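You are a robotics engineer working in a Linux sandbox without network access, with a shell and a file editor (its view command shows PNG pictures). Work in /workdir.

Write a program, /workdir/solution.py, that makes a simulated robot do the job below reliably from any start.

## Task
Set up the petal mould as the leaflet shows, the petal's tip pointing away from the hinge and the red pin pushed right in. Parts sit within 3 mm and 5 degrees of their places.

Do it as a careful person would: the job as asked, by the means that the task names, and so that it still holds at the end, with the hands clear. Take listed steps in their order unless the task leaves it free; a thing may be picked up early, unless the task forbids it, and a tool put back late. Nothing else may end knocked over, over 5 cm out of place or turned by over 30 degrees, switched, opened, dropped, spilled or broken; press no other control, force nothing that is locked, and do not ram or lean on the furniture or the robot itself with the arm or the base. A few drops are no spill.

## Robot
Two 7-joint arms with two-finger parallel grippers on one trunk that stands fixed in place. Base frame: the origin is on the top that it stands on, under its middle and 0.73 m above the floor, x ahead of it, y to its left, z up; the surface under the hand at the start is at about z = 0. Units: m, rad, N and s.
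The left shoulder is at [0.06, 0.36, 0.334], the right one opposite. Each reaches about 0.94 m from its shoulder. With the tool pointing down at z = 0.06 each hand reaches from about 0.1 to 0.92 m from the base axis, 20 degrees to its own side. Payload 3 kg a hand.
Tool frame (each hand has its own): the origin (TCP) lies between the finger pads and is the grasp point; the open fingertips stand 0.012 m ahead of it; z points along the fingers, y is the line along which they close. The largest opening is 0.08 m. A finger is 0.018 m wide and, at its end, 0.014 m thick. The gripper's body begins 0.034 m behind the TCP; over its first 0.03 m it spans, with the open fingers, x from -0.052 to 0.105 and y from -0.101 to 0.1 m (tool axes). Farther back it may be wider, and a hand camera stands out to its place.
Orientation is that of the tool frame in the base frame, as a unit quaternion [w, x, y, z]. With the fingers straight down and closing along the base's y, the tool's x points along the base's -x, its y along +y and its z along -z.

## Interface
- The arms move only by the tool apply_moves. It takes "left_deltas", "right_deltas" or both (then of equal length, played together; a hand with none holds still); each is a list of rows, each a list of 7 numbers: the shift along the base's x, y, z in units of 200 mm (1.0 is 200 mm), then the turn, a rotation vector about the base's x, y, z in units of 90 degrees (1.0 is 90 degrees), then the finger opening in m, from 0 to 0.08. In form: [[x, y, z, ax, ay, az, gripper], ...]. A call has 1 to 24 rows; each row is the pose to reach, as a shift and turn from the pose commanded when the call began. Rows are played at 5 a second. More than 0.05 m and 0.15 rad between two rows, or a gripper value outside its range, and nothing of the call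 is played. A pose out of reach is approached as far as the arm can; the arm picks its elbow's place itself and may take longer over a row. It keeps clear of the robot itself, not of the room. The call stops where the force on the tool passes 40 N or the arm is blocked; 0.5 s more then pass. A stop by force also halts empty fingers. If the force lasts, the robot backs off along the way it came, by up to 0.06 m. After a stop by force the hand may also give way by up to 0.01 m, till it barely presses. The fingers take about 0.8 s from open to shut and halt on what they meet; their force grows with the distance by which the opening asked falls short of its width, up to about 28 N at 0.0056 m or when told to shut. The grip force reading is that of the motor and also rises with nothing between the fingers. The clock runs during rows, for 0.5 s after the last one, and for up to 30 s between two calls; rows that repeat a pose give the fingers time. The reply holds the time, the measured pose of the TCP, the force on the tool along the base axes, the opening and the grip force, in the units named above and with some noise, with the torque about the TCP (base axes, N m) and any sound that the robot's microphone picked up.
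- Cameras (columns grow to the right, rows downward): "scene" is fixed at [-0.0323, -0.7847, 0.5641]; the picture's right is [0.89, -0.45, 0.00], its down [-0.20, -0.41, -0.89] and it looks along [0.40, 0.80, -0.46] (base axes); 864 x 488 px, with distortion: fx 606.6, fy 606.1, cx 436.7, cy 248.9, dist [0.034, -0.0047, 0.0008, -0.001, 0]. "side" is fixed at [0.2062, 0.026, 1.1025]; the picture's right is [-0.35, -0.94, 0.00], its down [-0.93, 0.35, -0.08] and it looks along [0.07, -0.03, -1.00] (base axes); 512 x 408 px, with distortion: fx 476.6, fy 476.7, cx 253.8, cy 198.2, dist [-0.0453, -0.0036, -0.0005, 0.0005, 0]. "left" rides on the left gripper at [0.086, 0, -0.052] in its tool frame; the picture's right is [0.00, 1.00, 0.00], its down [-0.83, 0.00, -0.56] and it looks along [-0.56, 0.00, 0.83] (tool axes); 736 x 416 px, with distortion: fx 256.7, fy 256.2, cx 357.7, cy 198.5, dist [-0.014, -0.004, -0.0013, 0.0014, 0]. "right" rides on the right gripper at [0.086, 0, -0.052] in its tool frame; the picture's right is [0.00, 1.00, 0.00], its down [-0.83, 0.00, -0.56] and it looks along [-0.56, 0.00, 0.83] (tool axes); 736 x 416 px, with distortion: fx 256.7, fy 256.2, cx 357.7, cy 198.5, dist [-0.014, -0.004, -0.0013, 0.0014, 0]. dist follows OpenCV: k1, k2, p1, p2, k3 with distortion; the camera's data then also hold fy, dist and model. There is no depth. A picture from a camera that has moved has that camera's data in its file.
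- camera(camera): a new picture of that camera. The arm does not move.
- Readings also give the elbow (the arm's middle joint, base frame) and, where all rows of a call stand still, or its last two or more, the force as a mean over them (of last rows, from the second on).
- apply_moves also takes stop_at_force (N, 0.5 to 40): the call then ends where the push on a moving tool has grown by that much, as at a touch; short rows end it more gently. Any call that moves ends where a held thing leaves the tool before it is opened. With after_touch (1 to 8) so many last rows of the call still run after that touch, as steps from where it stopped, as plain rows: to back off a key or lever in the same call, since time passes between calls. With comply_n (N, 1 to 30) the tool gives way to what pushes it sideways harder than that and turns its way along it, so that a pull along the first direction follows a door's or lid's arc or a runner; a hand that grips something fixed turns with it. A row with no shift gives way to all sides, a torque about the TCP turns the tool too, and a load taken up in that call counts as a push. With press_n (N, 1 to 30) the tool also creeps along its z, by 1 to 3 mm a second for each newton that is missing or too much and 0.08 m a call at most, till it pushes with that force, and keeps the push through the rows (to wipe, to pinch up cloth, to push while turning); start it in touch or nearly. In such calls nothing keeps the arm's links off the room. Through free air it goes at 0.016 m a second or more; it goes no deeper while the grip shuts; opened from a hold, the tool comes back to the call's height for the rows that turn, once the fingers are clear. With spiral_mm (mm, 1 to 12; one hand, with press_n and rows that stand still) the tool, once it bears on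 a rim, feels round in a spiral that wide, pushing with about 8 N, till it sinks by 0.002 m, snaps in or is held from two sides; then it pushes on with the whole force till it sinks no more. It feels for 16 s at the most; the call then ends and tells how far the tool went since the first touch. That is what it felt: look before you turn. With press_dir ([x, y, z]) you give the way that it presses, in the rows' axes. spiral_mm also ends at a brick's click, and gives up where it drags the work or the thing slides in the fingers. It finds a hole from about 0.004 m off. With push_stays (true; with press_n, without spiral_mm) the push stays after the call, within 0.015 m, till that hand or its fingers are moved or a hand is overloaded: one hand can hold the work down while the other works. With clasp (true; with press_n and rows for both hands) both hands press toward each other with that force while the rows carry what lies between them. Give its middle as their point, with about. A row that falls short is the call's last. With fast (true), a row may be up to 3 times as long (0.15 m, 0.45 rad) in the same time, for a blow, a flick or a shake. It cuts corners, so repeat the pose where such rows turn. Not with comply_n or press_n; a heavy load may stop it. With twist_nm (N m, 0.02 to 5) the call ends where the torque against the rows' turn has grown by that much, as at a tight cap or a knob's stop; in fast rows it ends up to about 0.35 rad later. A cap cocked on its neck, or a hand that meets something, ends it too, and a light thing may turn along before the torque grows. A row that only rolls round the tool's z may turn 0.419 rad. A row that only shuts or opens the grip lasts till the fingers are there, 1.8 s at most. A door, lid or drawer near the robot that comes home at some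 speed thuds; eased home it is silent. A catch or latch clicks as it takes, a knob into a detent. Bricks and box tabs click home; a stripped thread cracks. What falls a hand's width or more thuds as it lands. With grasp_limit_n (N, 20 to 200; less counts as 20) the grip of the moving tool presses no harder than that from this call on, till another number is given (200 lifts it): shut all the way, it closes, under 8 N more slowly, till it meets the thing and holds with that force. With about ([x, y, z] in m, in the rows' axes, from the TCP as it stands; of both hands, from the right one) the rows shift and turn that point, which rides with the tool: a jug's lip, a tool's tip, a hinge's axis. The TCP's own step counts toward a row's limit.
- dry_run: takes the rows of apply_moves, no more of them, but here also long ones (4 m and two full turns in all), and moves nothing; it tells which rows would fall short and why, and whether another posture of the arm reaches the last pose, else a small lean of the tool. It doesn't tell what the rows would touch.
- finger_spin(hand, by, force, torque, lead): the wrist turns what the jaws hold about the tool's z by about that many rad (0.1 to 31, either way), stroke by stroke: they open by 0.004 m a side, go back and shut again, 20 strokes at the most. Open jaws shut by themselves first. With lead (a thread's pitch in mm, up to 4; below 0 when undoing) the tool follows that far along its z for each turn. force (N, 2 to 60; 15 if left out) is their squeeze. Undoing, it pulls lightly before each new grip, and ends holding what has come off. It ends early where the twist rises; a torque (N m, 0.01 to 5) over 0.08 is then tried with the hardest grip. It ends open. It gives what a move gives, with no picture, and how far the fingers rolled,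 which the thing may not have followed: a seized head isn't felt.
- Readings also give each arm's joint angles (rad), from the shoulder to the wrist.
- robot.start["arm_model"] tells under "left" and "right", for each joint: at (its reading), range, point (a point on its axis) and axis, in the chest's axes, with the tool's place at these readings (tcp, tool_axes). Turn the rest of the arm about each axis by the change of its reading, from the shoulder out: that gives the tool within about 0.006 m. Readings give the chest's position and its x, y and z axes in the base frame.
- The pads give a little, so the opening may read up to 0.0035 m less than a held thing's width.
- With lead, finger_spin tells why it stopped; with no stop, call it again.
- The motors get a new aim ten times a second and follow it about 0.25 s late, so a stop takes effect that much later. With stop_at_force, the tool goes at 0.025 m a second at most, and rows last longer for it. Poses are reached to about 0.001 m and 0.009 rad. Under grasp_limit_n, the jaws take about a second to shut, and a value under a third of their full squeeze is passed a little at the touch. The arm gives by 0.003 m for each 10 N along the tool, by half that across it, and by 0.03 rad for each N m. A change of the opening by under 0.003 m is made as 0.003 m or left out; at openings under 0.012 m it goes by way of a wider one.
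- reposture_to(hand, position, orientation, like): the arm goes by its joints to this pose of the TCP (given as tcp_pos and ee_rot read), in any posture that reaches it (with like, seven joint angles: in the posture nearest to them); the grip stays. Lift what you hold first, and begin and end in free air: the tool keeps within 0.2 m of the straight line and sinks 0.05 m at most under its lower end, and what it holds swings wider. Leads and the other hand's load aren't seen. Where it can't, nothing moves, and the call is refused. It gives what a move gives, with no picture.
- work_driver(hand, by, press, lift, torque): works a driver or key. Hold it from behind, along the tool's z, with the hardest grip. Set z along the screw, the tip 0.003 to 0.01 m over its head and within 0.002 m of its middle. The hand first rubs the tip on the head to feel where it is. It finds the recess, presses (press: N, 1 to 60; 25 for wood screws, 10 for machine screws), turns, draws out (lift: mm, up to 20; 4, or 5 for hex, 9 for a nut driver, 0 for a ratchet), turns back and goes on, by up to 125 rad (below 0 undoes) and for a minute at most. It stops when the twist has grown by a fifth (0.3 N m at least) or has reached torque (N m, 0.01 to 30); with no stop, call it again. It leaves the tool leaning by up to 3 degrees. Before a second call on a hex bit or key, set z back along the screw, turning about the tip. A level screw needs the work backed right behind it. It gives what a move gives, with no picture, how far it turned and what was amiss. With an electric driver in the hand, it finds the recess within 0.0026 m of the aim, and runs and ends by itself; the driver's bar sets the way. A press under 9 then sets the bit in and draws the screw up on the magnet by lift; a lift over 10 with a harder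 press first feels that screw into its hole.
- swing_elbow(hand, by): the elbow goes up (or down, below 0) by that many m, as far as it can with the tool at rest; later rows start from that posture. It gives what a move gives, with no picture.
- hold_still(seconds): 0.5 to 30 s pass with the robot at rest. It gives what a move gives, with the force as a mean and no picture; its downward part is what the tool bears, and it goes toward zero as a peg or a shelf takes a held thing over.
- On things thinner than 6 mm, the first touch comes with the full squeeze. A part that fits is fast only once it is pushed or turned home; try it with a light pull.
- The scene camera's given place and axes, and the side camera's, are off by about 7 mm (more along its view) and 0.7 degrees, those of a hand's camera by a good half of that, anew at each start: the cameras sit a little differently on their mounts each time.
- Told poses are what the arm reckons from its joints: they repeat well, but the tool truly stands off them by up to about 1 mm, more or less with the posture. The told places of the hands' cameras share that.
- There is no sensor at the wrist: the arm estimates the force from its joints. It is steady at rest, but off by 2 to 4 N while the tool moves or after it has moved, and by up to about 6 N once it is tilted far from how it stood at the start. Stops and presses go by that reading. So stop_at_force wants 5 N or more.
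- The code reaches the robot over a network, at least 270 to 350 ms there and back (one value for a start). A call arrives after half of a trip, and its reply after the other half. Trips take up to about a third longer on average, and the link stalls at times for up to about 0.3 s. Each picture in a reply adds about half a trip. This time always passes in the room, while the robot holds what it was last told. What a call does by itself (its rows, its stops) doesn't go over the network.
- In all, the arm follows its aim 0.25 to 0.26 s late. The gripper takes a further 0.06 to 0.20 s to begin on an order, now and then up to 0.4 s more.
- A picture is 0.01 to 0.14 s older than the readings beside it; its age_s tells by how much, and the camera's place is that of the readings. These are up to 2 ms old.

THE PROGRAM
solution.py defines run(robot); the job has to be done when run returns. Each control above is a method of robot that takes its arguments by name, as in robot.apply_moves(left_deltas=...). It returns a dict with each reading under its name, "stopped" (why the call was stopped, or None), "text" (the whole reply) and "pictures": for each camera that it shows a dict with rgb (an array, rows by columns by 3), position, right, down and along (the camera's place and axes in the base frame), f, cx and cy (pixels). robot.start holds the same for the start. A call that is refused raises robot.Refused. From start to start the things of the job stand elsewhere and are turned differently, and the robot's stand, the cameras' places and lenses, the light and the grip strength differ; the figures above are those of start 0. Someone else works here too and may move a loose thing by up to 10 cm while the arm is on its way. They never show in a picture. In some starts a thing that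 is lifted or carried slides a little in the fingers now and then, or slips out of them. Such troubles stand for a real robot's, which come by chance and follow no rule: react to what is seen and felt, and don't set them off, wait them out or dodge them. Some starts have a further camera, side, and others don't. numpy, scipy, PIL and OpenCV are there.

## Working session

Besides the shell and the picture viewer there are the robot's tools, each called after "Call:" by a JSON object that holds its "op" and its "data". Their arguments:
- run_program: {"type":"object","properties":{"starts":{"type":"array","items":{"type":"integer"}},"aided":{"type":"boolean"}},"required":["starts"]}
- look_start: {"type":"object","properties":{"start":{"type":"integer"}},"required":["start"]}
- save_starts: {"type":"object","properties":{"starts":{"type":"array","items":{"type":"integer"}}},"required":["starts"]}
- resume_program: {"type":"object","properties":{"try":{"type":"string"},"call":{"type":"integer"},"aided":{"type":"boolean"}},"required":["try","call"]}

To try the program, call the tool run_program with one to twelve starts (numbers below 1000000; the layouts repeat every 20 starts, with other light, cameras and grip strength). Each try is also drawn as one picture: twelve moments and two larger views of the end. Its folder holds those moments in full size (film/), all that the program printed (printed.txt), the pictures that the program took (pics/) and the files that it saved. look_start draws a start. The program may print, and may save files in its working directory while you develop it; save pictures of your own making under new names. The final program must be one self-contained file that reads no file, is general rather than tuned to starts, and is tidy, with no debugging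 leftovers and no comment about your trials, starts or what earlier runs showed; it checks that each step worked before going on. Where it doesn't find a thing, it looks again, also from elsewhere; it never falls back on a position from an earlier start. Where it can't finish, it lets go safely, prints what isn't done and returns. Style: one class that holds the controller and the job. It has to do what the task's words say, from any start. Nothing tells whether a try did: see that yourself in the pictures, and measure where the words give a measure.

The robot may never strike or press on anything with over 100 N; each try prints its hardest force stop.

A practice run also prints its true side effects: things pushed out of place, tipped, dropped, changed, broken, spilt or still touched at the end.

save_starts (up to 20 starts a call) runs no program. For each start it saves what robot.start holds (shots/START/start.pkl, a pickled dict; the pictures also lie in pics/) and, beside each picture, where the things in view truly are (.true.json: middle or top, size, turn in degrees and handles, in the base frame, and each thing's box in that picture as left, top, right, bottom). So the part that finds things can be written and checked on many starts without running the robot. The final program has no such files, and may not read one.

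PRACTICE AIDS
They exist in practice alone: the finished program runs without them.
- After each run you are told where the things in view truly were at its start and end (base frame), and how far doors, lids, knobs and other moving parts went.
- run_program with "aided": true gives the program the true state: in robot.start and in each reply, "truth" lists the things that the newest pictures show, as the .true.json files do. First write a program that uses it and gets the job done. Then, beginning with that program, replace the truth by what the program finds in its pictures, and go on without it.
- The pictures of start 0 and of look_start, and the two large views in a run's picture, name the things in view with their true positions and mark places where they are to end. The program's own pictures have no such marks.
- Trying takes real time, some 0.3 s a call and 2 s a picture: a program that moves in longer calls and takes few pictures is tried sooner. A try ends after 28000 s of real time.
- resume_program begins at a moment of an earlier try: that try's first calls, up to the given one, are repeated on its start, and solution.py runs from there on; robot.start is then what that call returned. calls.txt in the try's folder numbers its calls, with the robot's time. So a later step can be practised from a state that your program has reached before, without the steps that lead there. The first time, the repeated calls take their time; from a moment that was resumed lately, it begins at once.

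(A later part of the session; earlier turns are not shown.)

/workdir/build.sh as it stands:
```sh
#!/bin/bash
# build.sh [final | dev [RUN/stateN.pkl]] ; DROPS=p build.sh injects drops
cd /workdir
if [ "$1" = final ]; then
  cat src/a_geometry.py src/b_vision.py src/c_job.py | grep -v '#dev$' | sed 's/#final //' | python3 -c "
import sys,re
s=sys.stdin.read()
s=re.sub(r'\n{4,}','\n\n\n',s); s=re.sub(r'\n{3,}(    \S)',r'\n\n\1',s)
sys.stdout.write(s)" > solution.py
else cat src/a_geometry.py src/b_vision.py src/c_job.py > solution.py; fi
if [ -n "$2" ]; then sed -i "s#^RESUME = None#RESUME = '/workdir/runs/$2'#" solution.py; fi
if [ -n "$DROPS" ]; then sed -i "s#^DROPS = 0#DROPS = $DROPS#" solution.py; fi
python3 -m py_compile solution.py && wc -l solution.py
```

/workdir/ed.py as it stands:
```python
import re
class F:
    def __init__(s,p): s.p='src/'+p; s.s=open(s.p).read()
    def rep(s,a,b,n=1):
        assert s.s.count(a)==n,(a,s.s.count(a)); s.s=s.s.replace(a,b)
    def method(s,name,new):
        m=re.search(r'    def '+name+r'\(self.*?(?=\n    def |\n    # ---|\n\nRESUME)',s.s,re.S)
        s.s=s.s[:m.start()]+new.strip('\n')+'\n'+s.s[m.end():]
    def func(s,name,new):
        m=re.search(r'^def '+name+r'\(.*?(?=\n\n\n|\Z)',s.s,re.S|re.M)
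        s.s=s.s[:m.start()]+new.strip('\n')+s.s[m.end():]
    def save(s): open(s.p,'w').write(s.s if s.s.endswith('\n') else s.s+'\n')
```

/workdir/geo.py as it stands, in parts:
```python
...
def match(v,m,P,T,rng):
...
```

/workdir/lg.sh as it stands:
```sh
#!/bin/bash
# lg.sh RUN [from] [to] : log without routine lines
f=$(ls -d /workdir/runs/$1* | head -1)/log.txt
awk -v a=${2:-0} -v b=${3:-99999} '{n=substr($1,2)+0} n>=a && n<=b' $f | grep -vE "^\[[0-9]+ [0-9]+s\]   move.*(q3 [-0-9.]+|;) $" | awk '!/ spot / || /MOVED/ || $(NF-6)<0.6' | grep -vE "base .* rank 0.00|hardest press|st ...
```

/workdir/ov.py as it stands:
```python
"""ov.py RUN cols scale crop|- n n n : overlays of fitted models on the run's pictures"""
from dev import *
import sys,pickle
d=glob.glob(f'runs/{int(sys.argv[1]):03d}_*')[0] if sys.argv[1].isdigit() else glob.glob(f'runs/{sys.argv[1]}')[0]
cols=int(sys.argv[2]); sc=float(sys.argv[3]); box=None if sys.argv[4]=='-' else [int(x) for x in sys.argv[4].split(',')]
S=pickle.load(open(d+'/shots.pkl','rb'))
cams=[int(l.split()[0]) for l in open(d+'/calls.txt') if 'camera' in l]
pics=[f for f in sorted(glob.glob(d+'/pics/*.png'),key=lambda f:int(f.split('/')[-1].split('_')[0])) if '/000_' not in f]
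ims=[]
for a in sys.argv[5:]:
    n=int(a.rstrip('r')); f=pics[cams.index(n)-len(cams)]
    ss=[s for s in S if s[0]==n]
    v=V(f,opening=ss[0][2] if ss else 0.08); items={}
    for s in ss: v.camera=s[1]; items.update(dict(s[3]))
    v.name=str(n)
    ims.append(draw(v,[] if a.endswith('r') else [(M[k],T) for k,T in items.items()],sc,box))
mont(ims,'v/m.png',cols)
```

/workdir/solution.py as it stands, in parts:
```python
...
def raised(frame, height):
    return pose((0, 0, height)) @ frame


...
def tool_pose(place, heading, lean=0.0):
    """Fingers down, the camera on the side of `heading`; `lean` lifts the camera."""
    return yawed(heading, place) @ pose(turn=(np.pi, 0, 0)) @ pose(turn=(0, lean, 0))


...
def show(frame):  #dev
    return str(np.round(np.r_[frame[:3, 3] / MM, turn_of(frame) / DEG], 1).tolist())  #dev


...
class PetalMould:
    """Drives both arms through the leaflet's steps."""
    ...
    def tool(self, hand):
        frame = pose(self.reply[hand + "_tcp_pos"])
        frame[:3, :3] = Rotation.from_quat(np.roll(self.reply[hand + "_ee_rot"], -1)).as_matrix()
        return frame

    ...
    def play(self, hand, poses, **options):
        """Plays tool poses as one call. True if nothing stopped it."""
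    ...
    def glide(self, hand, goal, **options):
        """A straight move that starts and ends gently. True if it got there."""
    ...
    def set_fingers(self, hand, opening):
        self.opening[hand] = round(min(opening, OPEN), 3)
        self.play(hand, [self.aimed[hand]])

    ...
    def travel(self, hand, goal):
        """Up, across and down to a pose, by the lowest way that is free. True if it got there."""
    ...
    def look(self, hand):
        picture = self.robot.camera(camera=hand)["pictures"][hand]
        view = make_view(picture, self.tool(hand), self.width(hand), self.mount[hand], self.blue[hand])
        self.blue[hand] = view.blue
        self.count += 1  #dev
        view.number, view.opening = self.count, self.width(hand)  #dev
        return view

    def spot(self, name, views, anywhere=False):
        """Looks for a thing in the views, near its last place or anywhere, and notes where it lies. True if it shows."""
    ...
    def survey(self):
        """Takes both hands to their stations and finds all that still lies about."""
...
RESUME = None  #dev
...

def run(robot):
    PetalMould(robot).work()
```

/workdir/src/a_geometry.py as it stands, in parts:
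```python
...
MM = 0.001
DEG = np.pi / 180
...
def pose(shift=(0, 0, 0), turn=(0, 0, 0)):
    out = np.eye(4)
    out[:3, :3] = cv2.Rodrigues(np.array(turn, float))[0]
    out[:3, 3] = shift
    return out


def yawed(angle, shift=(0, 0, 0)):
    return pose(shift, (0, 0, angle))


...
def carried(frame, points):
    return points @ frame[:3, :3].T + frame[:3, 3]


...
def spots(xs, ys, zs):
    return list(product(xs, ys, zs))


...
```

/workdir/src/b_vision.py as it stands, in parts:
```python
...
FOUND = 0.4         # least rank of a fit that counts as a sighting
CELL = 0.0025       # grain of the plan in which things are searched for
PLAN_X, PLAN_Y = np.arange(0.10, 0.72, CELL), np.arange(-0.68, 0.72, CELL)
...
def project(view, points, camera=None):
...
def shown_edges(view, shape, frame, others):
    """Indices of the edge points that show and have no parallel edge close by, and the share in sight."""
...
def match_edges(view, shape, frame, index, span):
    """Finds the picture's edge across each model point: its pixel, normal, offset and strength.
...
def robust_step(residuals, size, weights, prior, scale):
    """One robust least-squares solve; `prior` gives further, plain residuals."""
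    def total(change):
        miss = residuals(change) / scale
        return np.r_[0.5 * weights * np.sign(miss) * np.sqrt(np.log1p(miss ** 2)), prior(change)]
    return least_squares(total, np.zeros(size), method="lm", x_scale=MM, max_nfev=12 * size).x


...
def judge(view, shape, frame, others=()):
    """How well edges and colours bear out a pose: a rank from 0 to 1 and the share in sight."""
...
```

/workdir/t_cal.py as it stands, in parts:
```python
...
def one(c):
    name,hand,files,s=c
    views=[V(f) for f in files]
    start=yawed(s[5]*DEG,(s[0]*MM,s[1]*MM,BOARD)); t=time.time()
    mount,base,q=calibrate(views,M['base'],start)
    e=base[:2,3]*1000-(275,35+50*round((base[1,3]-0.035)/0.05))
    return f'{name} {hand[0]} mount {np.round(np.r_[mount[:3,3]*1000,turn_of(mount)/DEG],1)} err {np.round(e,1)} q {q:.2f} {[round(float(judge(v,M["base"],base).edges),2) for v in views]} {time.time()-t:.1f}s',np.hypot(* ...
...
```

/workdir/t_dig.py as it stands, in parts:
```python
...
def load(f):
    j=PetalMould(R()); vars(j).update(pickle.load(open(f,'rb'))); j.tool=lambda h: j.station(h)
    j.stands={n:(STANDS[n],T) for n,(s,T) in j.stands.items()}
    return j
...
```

```bash
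cd /workdir && python3 - <<'EOF'
from ed import F
f=F('b_vision.py')
f.func('calibrate','''
def calibrate(views, shape, start):
    """The camera's offset on its mount and the shape's place on the board, and the worst view's edge score."""
    guesses = [np.r_[np.array(shift) @ views[0].told[:3, :3], 0, 0, 0, shift[:2], 0]
               for shift in product((0, 3 * MM, -3 * MM), (0, 3 * MM, -3 * MM), (0,))]
    return max((fit_mount(views, shape, start, guess) for guess in guesses), key=lambda result: result[2])


def fit_mount(views, shape, start, total):
    """One calibration, from a guess at the mount's shift and turn and the shape's shift and turn."""
    slack = np.r_[np.full(3, 4 * MM), np.full(3, 0.4 * DEG), 0.05, 0.05, 0.3]

    def state(change):
        return pose(change[:3], change[3:6]), pose((change[6], change[7], 0)) @ start @ yawed(change[8])

    for span in (12, 9, 7, 5, 4, 3, 2, 1.5, 1.5):
        mount, frame = state(total)
        matches = []
        for view in views:
            view.camera = view.told @ mount
            index, _ = shown_edges(view, shape, frame, ())
            if span > 6:
                index = index[shape.rounded[index]]
            matches.append((view, shape.points[index], *match_edges(view, shape, frame, index, span)))

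        def residuals(change):
            offset, place = state(total + change)
            return np.concatenate([((project(v, carried(place, points), v.told @ offset) - found) * across).sum(1)
                                   for v, points, found, across, _, _ in matches])

        total = total + robust_step(residuals, 9, 0.4 * np.concatenate([m[5] for m in matches]),
                                    lambda d: (total + d) / slack, max(0.5, span / 3))
    mount, frame = state(total)
    for view in views:
        view.camera = view.told @ mount
    return mount, frame, min(judge(view, shape, frame).edges for view in views)
''')
f.save()
EOF
sed -i 's/    e=base\[:2,3\]/    for v in views: v.camera=v.told@mount\n    e=base[:2,3]/' t_cal.py; OMP_NUM_THREADS=1 python3 t_cal.py 1.2
```

```text
015_start41 l mount [ 2.  -1.8  5.8 -0.4  0.2 -0.2] err [-0.6  1.7] q 0.80 [0.8, 0.85, 0.89] 3.6s
015_start44 l mount [ 1.9  0.9  6.2  0.5 -0.1  0.1] err [ 1.4 -0.1] q 0.84 [0.85, 0.84, 0.91] 5.0s
015_start50 l mount [-1.7  2.  -8.  -0.3 -0.1  0.5] err [-1.6  0.4] q 0.76 [0.76, 0.83, 0.81] 4.4s
015_start53 l mount [ 1.7 -0.7 -6.7 -0.4  0.4  0.6] err [ 0.5 -1.3] q 0.81 [0.83, 0.85, 0.81] 4.3s
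016_start60 l mount [ 1.1 -5.8 -1.2  0.1 -0.1  0.2] err [-1.3  0.8] q 0.84 [0.84, 0.85, 0.84] 4.4s
016_start60 r mount [-0.3 -0.4  6.4 -0.1  0.1  0.2] err [-1.2 -0.5] q 0.86 [0.89, 0.86, 0.87] 3.9s
016_start63 r mount [ 0.2 -1.4  1.   0.1 -0.   0.1] err [1.1 0.7] q 0.86 [0.88, 0.86, 0.89] 3.5s
017_start28 l mount [-2.5  4.6 -7.9 -0.1  0.2 -0.2] err [0.6 1.1] q 0.86 [0.87, 0.86, 0.86] 4.0s
017_start37 l mount [-1.3  0.7 -7.   0.1  0.3 -0.1] err [1.6 0.3] q 0.80 [0.8, 0.84, 0.85] 4.2s
017_start38 l mount [ 1.5  1.2 -7.7  0.2  0.2  0.4] err [-1.4  0.8] q 0.80 [0.8, 0.82, 0.8] 4.0s
017_start72 r mount [ 2.  -0.4 -2.2 -0.2  0.1  0.6] err [ 2.6 -2.5] q 0.60 [0.89, 0.85, 0.6] 4.1s
36 rms 1.1562630205433913
```

```bash
cd /workdir && python3 - <<'EOF'
from ed import F
f=F('b_vision.py')
f.func('fit_mount','')
f.func('calibrate','''
def calibrate(views, shape, start):
    """The camera's offset on its mount, the shape's place on the board, and the worst view's edge score."""
    slack = np.r_[np.full(3, 4 * MM), np.full(3, 0.4 * DEG), 0.05, 0.05, 0.3]

    def state(change):
        return pose(change[:3], change[3:6]), pose((change[6], change[7], 0)) @ start @ yawed(change[8])

    def refined(total, spans):
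        for span in spans:
            mount, frame = state(total)
            matches = []
            for view in views:
                view.camera = view.told @ mount
                index, _ = shown_edges(view, shape, frame, ())
                if span > 6:
                    index = index[shape.rounded[index]]
                matches.append((view, shape.points[index], *match_edges(view, shape, frame, index, span)))

            def residuals(change):
                offset, place = state(total + change)
                return np.concatenate([((project(v, carried(place, points), v.told @ offset) - found) * across).sum(1)
                                       for v, points, found, across, _, _ in matches])

            total = total + robust_step(residuals, 9, 0.4 * np.concatenate([match[5] for match in matches]),
                                        lambda change: (total + change) / slack, max(0.5, span / 3))
        return total

    def scored(total):
        mount, frame = state(total)
        for view in views:
            view.camera = view.told @ mount
        return mount, frame, min(judge(view, shape, frame).edges for view in views)

    rough = refined(np.zeros(9), (12, 9, 7, 5, 4))
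    nudges = [np.r_[shift @ views[0].told[:3, :3], 0, 0, 0, shift[:2], 0] for shift in NUDGES]
    return max((scored(refined(rough + nudge, (4, 3, 2, 1.5, 1.5))) for nudge in nudges), key=lambda result: result[2])
''')
f.rep('''CELL = 0.0025 ''','''NUDGES = np.array(spots((0, 3, -3), (0, 3, -3), (0,))) * MM     # fresh starts for a fit that may be one edge off
CELL = 0.0025 ''')
f.s=f.s.replace('\n\n\n\n\n\n','\n\n\n')
f.save()
EOF
OMP_NUM_THREADS=1 python3 t_cal.py 1.2;  OMP_NUM_THREADS=1 python3 t_cal.py 0 | grep -E "start(45|72) r"
```

```text
015_start41 l mount [ 2.  -1.8  5.8 -0.4  0.2 -0.2] err [-0.6  1.7] q 0.80 [0.8, 0.85, 0.89] 3.5s
015_start44 l mount [ 1.9  0.9  6.2  0.5 -0.1  0.1] err [ 1.4 -0.1] q 0.84 [0.86, 0.84, 0.91] 3.7s
015_start50 l mount [-1.7  2.  -8.  -0.3 -0.1  0.5] err [-1.6  0.4] q 0.77 [0.77, 0.83, 0.81] 3.1s
015_start53 l mount [ 1.7 -0.7 -6.7 -0.4  0.4  0.6] err [ 0.5 -1.3] q 0.81 [0.83, 0.85, 0.81] 3.4s
016_start60 l mount [ 1.1 -5.8 -1.2  0.1 -0.1  0.2] err [-1.3  0.8] q 0.84 [0.84, 0.85, 0.84] 3.5s
016_start60 r mount [-0.3 -0.4  6.4 -0.1  0.1  0.2] err [-1.2 -0.5] q 0.86 [0.89, 0.86, 0.87] 3.3s
016_start63 r mount [ 0.2 -1.4  1.   0.1 -0.   0.1] err [1.1 0.7] q 0.86 [0.88, 0.86, 0.89] 3.4s
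017_start28 l mount [-2.5  4.6 -7.9 -0.1  0.2 -0.2] err [0.6 1.1] q 0.86 [0.87, 0.86, 0.86] 3.2s
017_start37 l mount [-1.3  0.7 -7.   0.1  0.3 -0.1] err [1.6 0.3] q 0.80 [0.8, 0.84, 0.85] 3.6s
017_start38 l mount [ 1.5  1.3 -7.7  0.2  0.2  0.4] err [-1.4  0.8] q 0.80 [0.8, 0.82, 0.8] 3.4s
36 rms 0.9858086784327168
015_start45 r mount [ 2.  -5.1 -0.8  0.1 -0.2 -0. ] err [0.2 0.7] q 0.85 [0.87, 0.85, 0.86] 3.2s
017_start45 r mount [ 1.9 -5.  -0.7  0.1 -0.2 -0. ] err [0.4 0.6] q 0.85 [0.88, 0.85, 0.88] 2.9s
017_start72 r mount [ 5.  -2.8 -3.3 -0.1  0.1  0.6] err [-0.3  0.3] q 0.85 [0.89, 0.85, 0.88] 3.4s
```

```bash
cd /workdir && python3 ov.py 017_start45 3 1.7 190,60,560,330 244 257 272 297 432 498; cp v/m.png v/m1.png; ./lg.sh 017_start39 236 305
```

```text
236 move right 6 [426.7,-20.4,140.9,-179.9,-0.2,0] err [-0.3,-0.4,-0.1,0.1,0,0.1] F [-0.5,-2.8,-0.4] w 0.0 STOP row 6  held thing left the tool; the commanded pose is now
236 TEXT heard: thud
241 squared right [0,0.3,0.4,0,-0.1,0] q3 0.281 -> -0.161 
244 spot pin 243 [414.8,-17.2,27,0,0,156.6] r 0.68 e 0.76 c 1.00 s 0.64 MOVED
244 state saved
244 way pin left [-6,0,-5,0,-180,0] 0.034 1.58 ROUGH
252 check [-0.5,0.2,-0.2,0,-0.1,0.1] r 0.52 e 0.89 c 0.67 s 0.59
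254 NOTE put aside pin [0,0,0.2,-13.2,13.5,0] [440,37.5,17.8,0,0,-90]
262 held slid [-6,0.8,-3.3,0,11.9,-0.1] r 0.25 e 0.61 c 0.57 s 0.25
264 move left 4 [413.5,-62.1,28.3,167.8,-8.6,-30.7] err [0.5,0.3,11,-0.6,0.2,0] F [-0.8,0.1,0.5] w 0.0171 STOP row 3  force on the tool changed by as much as was asked; t
270 squared left [0.1,-0.1,-0.4,0.2,-0.1,-0.1] q3 0.597 -> -0.007 
273 spot pin 273 [394.1,-72.1,27,0,0,-178.7] r 0.59 e 0.60 c 1.00 s 0.98 MOVED
273 state saved
273 way pin right [-25.5,0,4,180,0,0] 0.034 3.2 
275 spot pin 275 [397.3,-66.7,16,0,0,178.8] r 0.60 e 0.66 c 1.00 s 0.97 MOVED
279 check [-0.4,-0.6,-0.1,0,0.1,-1.1] r 0.55 e 0.56 c 1.00 s 0.97
281 move right 1 [422.7,-67.1,21.5,3.4,180,0] err [-0.5,0,1.6,0,0.1,0.1] F [-0.9,-0.3,-0.3] w 0.0327 STOP row 1  force on the tool passed its limit at 40 N (the readings 
284 squared left [0.2,0,0.1,0,0,0] q3 -0.005 -> -0.23 
288 state saved
288 way pin right [-25.5,0,4,180,0,0] 0.034 1.87 
290 spot pin 290 [396.7,-68.8,11.6,-20.5,1.3,173.1] r 0.58 e 0.69 c 1.00 s 0.97 
293 move right 5 [419.6,-70.6,23,8.2,166.2,-1] err [-0.9,0.5,1.6,0.1,-0.1,0.1] F [-1,-1.8,1.3] w 0.0343 STOP row 5  force on the tool passed its limit at 40 N (the readin
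294 check [-1.4,0.2,1.2,0,-0.1,0.4] r 0.52 e 0.62 c 0.84 s 0.97
302 held slid [3.4,0.2,-1.1,0,3.6,0.3] r 0.56 e 0.81 c 0.75 s 0.70
302 base [275.3,85.2,8.9,0,0,-90] r 0.60 e 0.82 c 1.00 s 0.28
304 held slid [-0.1,-0.3,0.3,0,1,-0.2] r 0.60 e 0.84 c 0.78 s 0.70
304 base [275.4,85.5,9,0,0,-89.9] r 0.48 e 0.81 c 1.00 s 0.12
304 off [-8.1,0.1,0.2,0.1,-0.9,0.1]
```

View /workdir/v/m1.png

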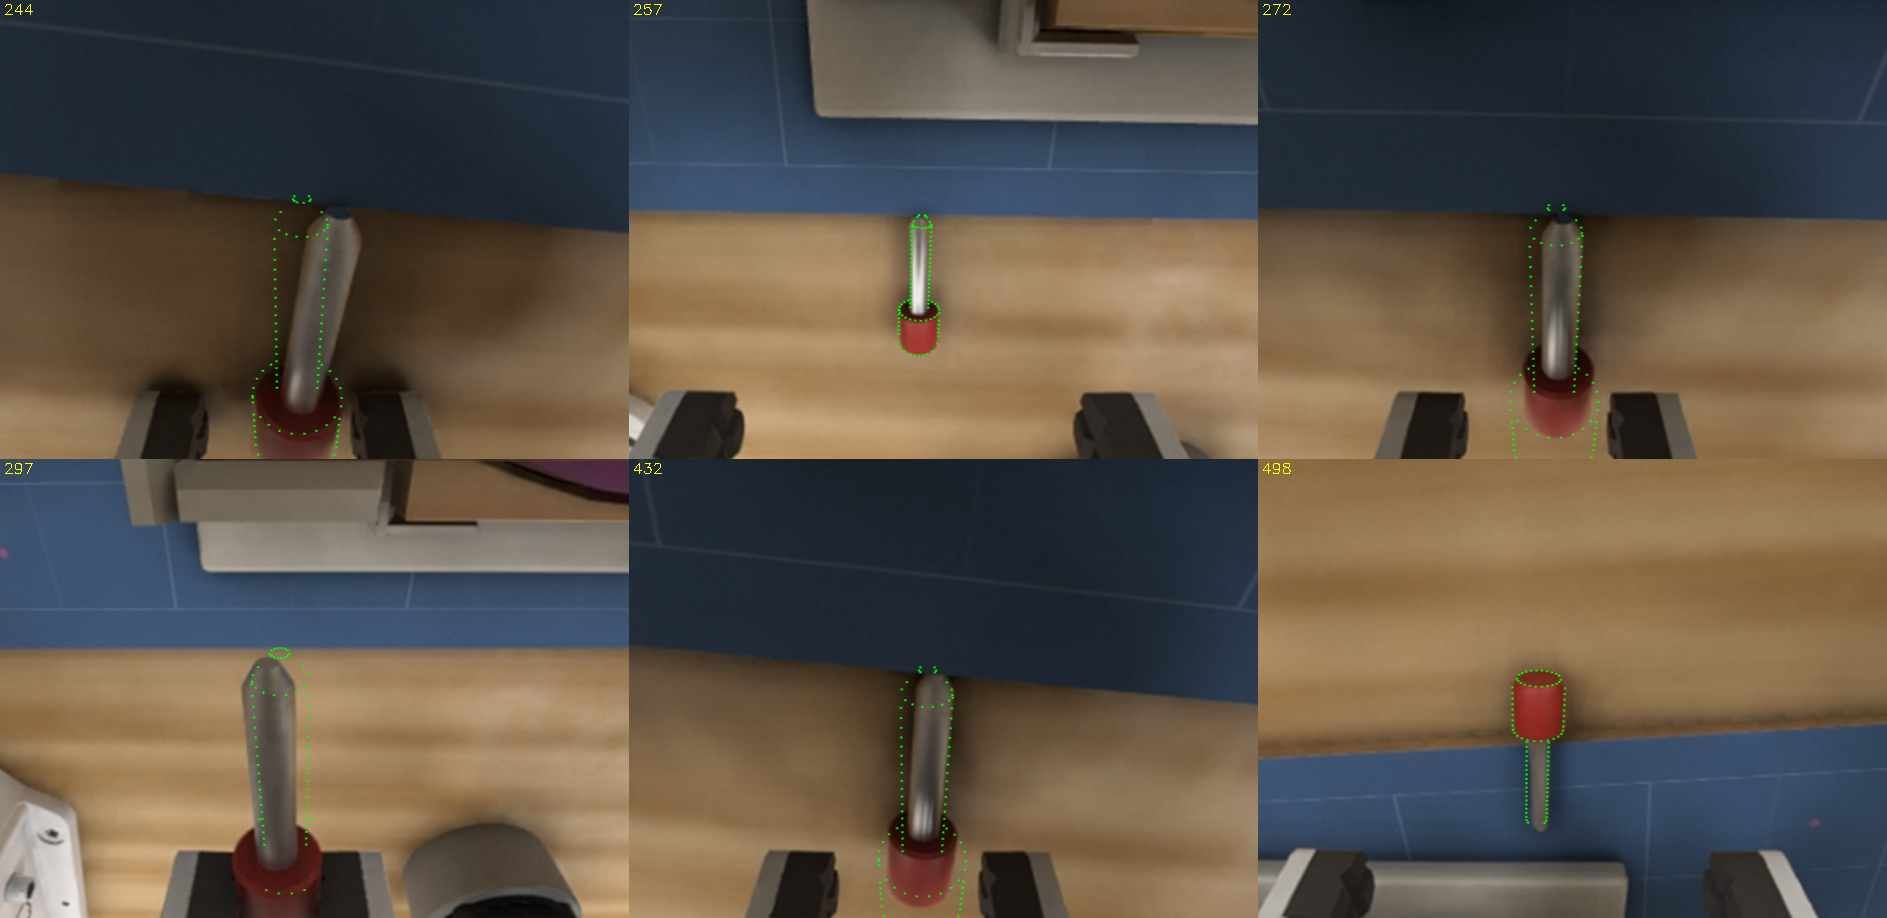

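```bash
cd /workdir && ./build.sh dev 017_start72/state77.pkl && python3 - <<'EOF'
s=open('/workdir/solution.py').read()
s=s[:s.index('def run(robot)')]+'''
def run(robot):
    import pickle
    j=PetalMould(robot); vars(j).update(pickle.load(open(RESUME,'rb')))
    j.survey()
    hand='right'
    for move,press in (((0.016,0,0),5),((0,-0.03,0),5),((0,0.03,0),8)):
        lying=j.where['sieve']
        top=carried(lying,np.array([0,0,0.006]))
        j.travel(hand,tool_pose(top+(0,0,0.09),np.pi,10*DEG))
        j.spot('sieve',[j.look(hand)])
        lying=j.where['sieve']; print('before',show(lying))
        top=carried(lying,np.array([0,0,0.006]))
        j.set_fingers(hand,0.03)
        j.glide(hand,tool_pose(top+(0,0,0.03),np.pi))
        j.glide(hand,tool_pose(top+(0,0,0.008),np.pi),stop_at_force=5)
        a=j.aimed[hand]; print('touch',show(a),j.reply[hand+'_force'])
        j.play(hand,[a]*3+[pose(np.array(move)*k/16)@a for k in range(1,17)],press_n=press)
        print('after',show(j.tool(hand)),j.reply[hand+'_force'],j.reply['stopped'])
        j.look(hand)
        j.aimed[hand]=j.tool(hand)
        j.glide(hand,raised(j.aimed[hand],0.03))
    lying=j.where['sieve']
    top=carried(lying,np.array([0,0,0.006]))
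    j.travel(hand,tool_pose(top+(0,0,0.09),np.pi,10*DEG))
    j.spot('sieve',[j.look(hand)]); print('end',show(j.where['sieve']))
'''
open('/workdir/solution.py','w').write(s)
EOF
```

```text
1544 solution.py
```

Call:
{"op": "resume_program", "data": {"try": "017_start72", "call": 77}}

```text
start 72: the program ran to its end; ended at 268 s after 29 calls; force stops 0; side effects: none; picture: runs/018_start72/film.png
truly, at the start (base frame, m): drain grid middle [0.365, 0.32, 0.023], turned -90.0 degrees; wire sieve plate middle [0.365, -0.26, 0.022], turned -90.0 degrees; petal deckle middle [0.477, 0.332, 0.019], turned -124.0 degrees; petal plunger middle [0.411, 0.088, 0.033], turned -157.0 degrees; press lever middle [0.443, -0.2, 0.03], turned 87.0 degrees; hinge pin middle [0.452, -0.07, 0.027], turned -90.0 degrees; iron weight middle [0.406, -0.015, 0.022], turned 144.0 degrees; petal mould leaflet middle [0.625, 0.03, 0.133], turned -90.0 degrees; blue craft board middle [0.35, 0.03, 0.014], turned -90.0 degrees; mould base middle [0.275, 0.035, 0.063], turned -90.0 degrees
truly, at the end (base frame, m): drain grid middle [0.275, 0.03, 0.033], turned 90.0 degrees; wire sieve plate middle [0.354, 0.03, 0.019], turned -90.0 degrees; petal deckle middle [0.477, 0.332, 0.019], turned -124.0 degrees; petal plunger middle [0.429, 0.09, 0.033], turned -144.0 degrees; press lever middle [0.443, -0.2, 0.03], turned 87.0 degrees; hinge pin middle [0.452, -0.07, 0.027], turned -90.0 degrees; iron weight middle [0.406, -0.015, 0.022], turned 144.0 degrees; blue craft board middle [0.35, 0.03, 0.014], turned -90.0 degrees; mould base middle [0.275, 0.035, 0.063], turned -90.0 degrees; petal mould leaflet middle [0.625, 0.03, 0.133], turned -90.0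 degrees
before [334.9, 24.5, 26.9, 20.4, 20.4, 88.5]
touch [337.5, 24.5, 40.3, 0.0, 180.0, 0.0] [0.2, -0.8, 3.6]
after [353.1, 24.7, 37.2, -0.0, -179.7, -0.0] [-1.0, 0.7, 2.9] None
before [354.7, 27.3, 16.7, 12.6, 12.4, 90.1]
touch [356.4, 27.2, 36.3, 0.0, 179.7, 0.0] [0.8, 0.9, 1.0]
after [357.4, -1.7, 36.2, -0.2, 179.5, 0.2] [0.3, 2.4, 4.7] None
before [356.0, -2.4, 16.4, 12.3, 12.2, 89.5]
touch [357.3, -3.8, 36.0, -0.0, -179.9, -0.0] [0.5, 1.4, 2.7]
after [357.4, 25.7, 36.0, -0.0, -179.9, -0.0] [1.3, -2.5, 7.5] None
end [355.8, 27.1, 16.3, 12.6, 12.1, 89.6]
```

```bash
cd /workdir; python3 - <<'EOF'
import pickle,numpy as np
np.set_printoptions(suppress=True,precision=3)
s=pickle.load(open('shots/0/start.pkl','rb'))
m=s['arm_model']['left']
print(type(m), m.keys() if isinstance(m,dict) else '')
for k,v in m.items():
    if isinstance(v,list) and isinstance(v[0],dict):
        for j in v: print(j)
    else: print(k,v)
EOF
cat fk.py | head -40
```

```text
<class 'dict'> dict_keys(['at', 'range', 'point', 'axis', 'slides', 'tcp', 'tool_axes'])
at [0.03526, -0.09477, 0.03683, 2.13332, 0.00401, 1.10322, 0.07034]
range [[-2.86234, 2.86234], [-1.72788, 1.72788], [-2.86234, 2.86234], [0.10472, 3.03687], [-2.86234, 2.86234], [-0.57596, 3.12414], [-3.64774, 2.07694]]
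point [[0.06, 0.36, 0.0], [0.06, 0.36, 0.0], [0.0301, 0.3611, 0.3146], [0.112, 0.3551, 0.3224], [0.491, 0.3281, 0.2229], [0.491, 0.3281, 0.2229], [0.5788, 0.322, 0.1159]]
axis [[0.0, 0.0, -1.0], [0.0353, 0.9994, 0.0], [0.0946, -0.0033, -0.9955], [0.0719, 0.9974, 0.0035], [-0.8904, 0.0626, 0.4509], [0.0702, 0.9975, 0.0], [0.0002, 0.0, 1.0]]
slides [False, False, False, False, False, False, False]
tcp [0.5787, 0.322, 0.0159]
tool_axes [[-1.0, -0.0002, 0.0002], [-0.0002, 1.0, 0.0], [-0.0002, 0.0, -1.0]]
from dev import *
S=pickle.load(open('shots/11/start.pkl','rb'))
def FK(q,h='left'):
    m=S['arm_model'][h]; T=np.eye(4)
    for a,p,ax,x in zip(m['at'],m['point'],m['axis'],q):
        T=T@pose(p)@pose(turn=np.array(ax)*(x-a))@pose(-np.array(p))
    E=pose(m['tcp']); E[:3,:3]=np.array(m['tool_axes']).T
    return raised(T@E,0.334)
if __name__=='__main__':
  for a,b in [([-1.14,0.48,2.06,2.7,-0.63,0.78,-0.13],[1.23,-0.26,-0.26,2.74,-0.11,0.65,-0.5]),([-0.34,-0.52,0.38,2.66,0.19,1.25,-0.12],[0.54,-0.54,-0.47,2.65,-0.2,1.25,0.25])]:
    for t in np.linspace(0,1,7): print(show(FK(np.array(a)*(1-t)+t*np.array(b))))
```

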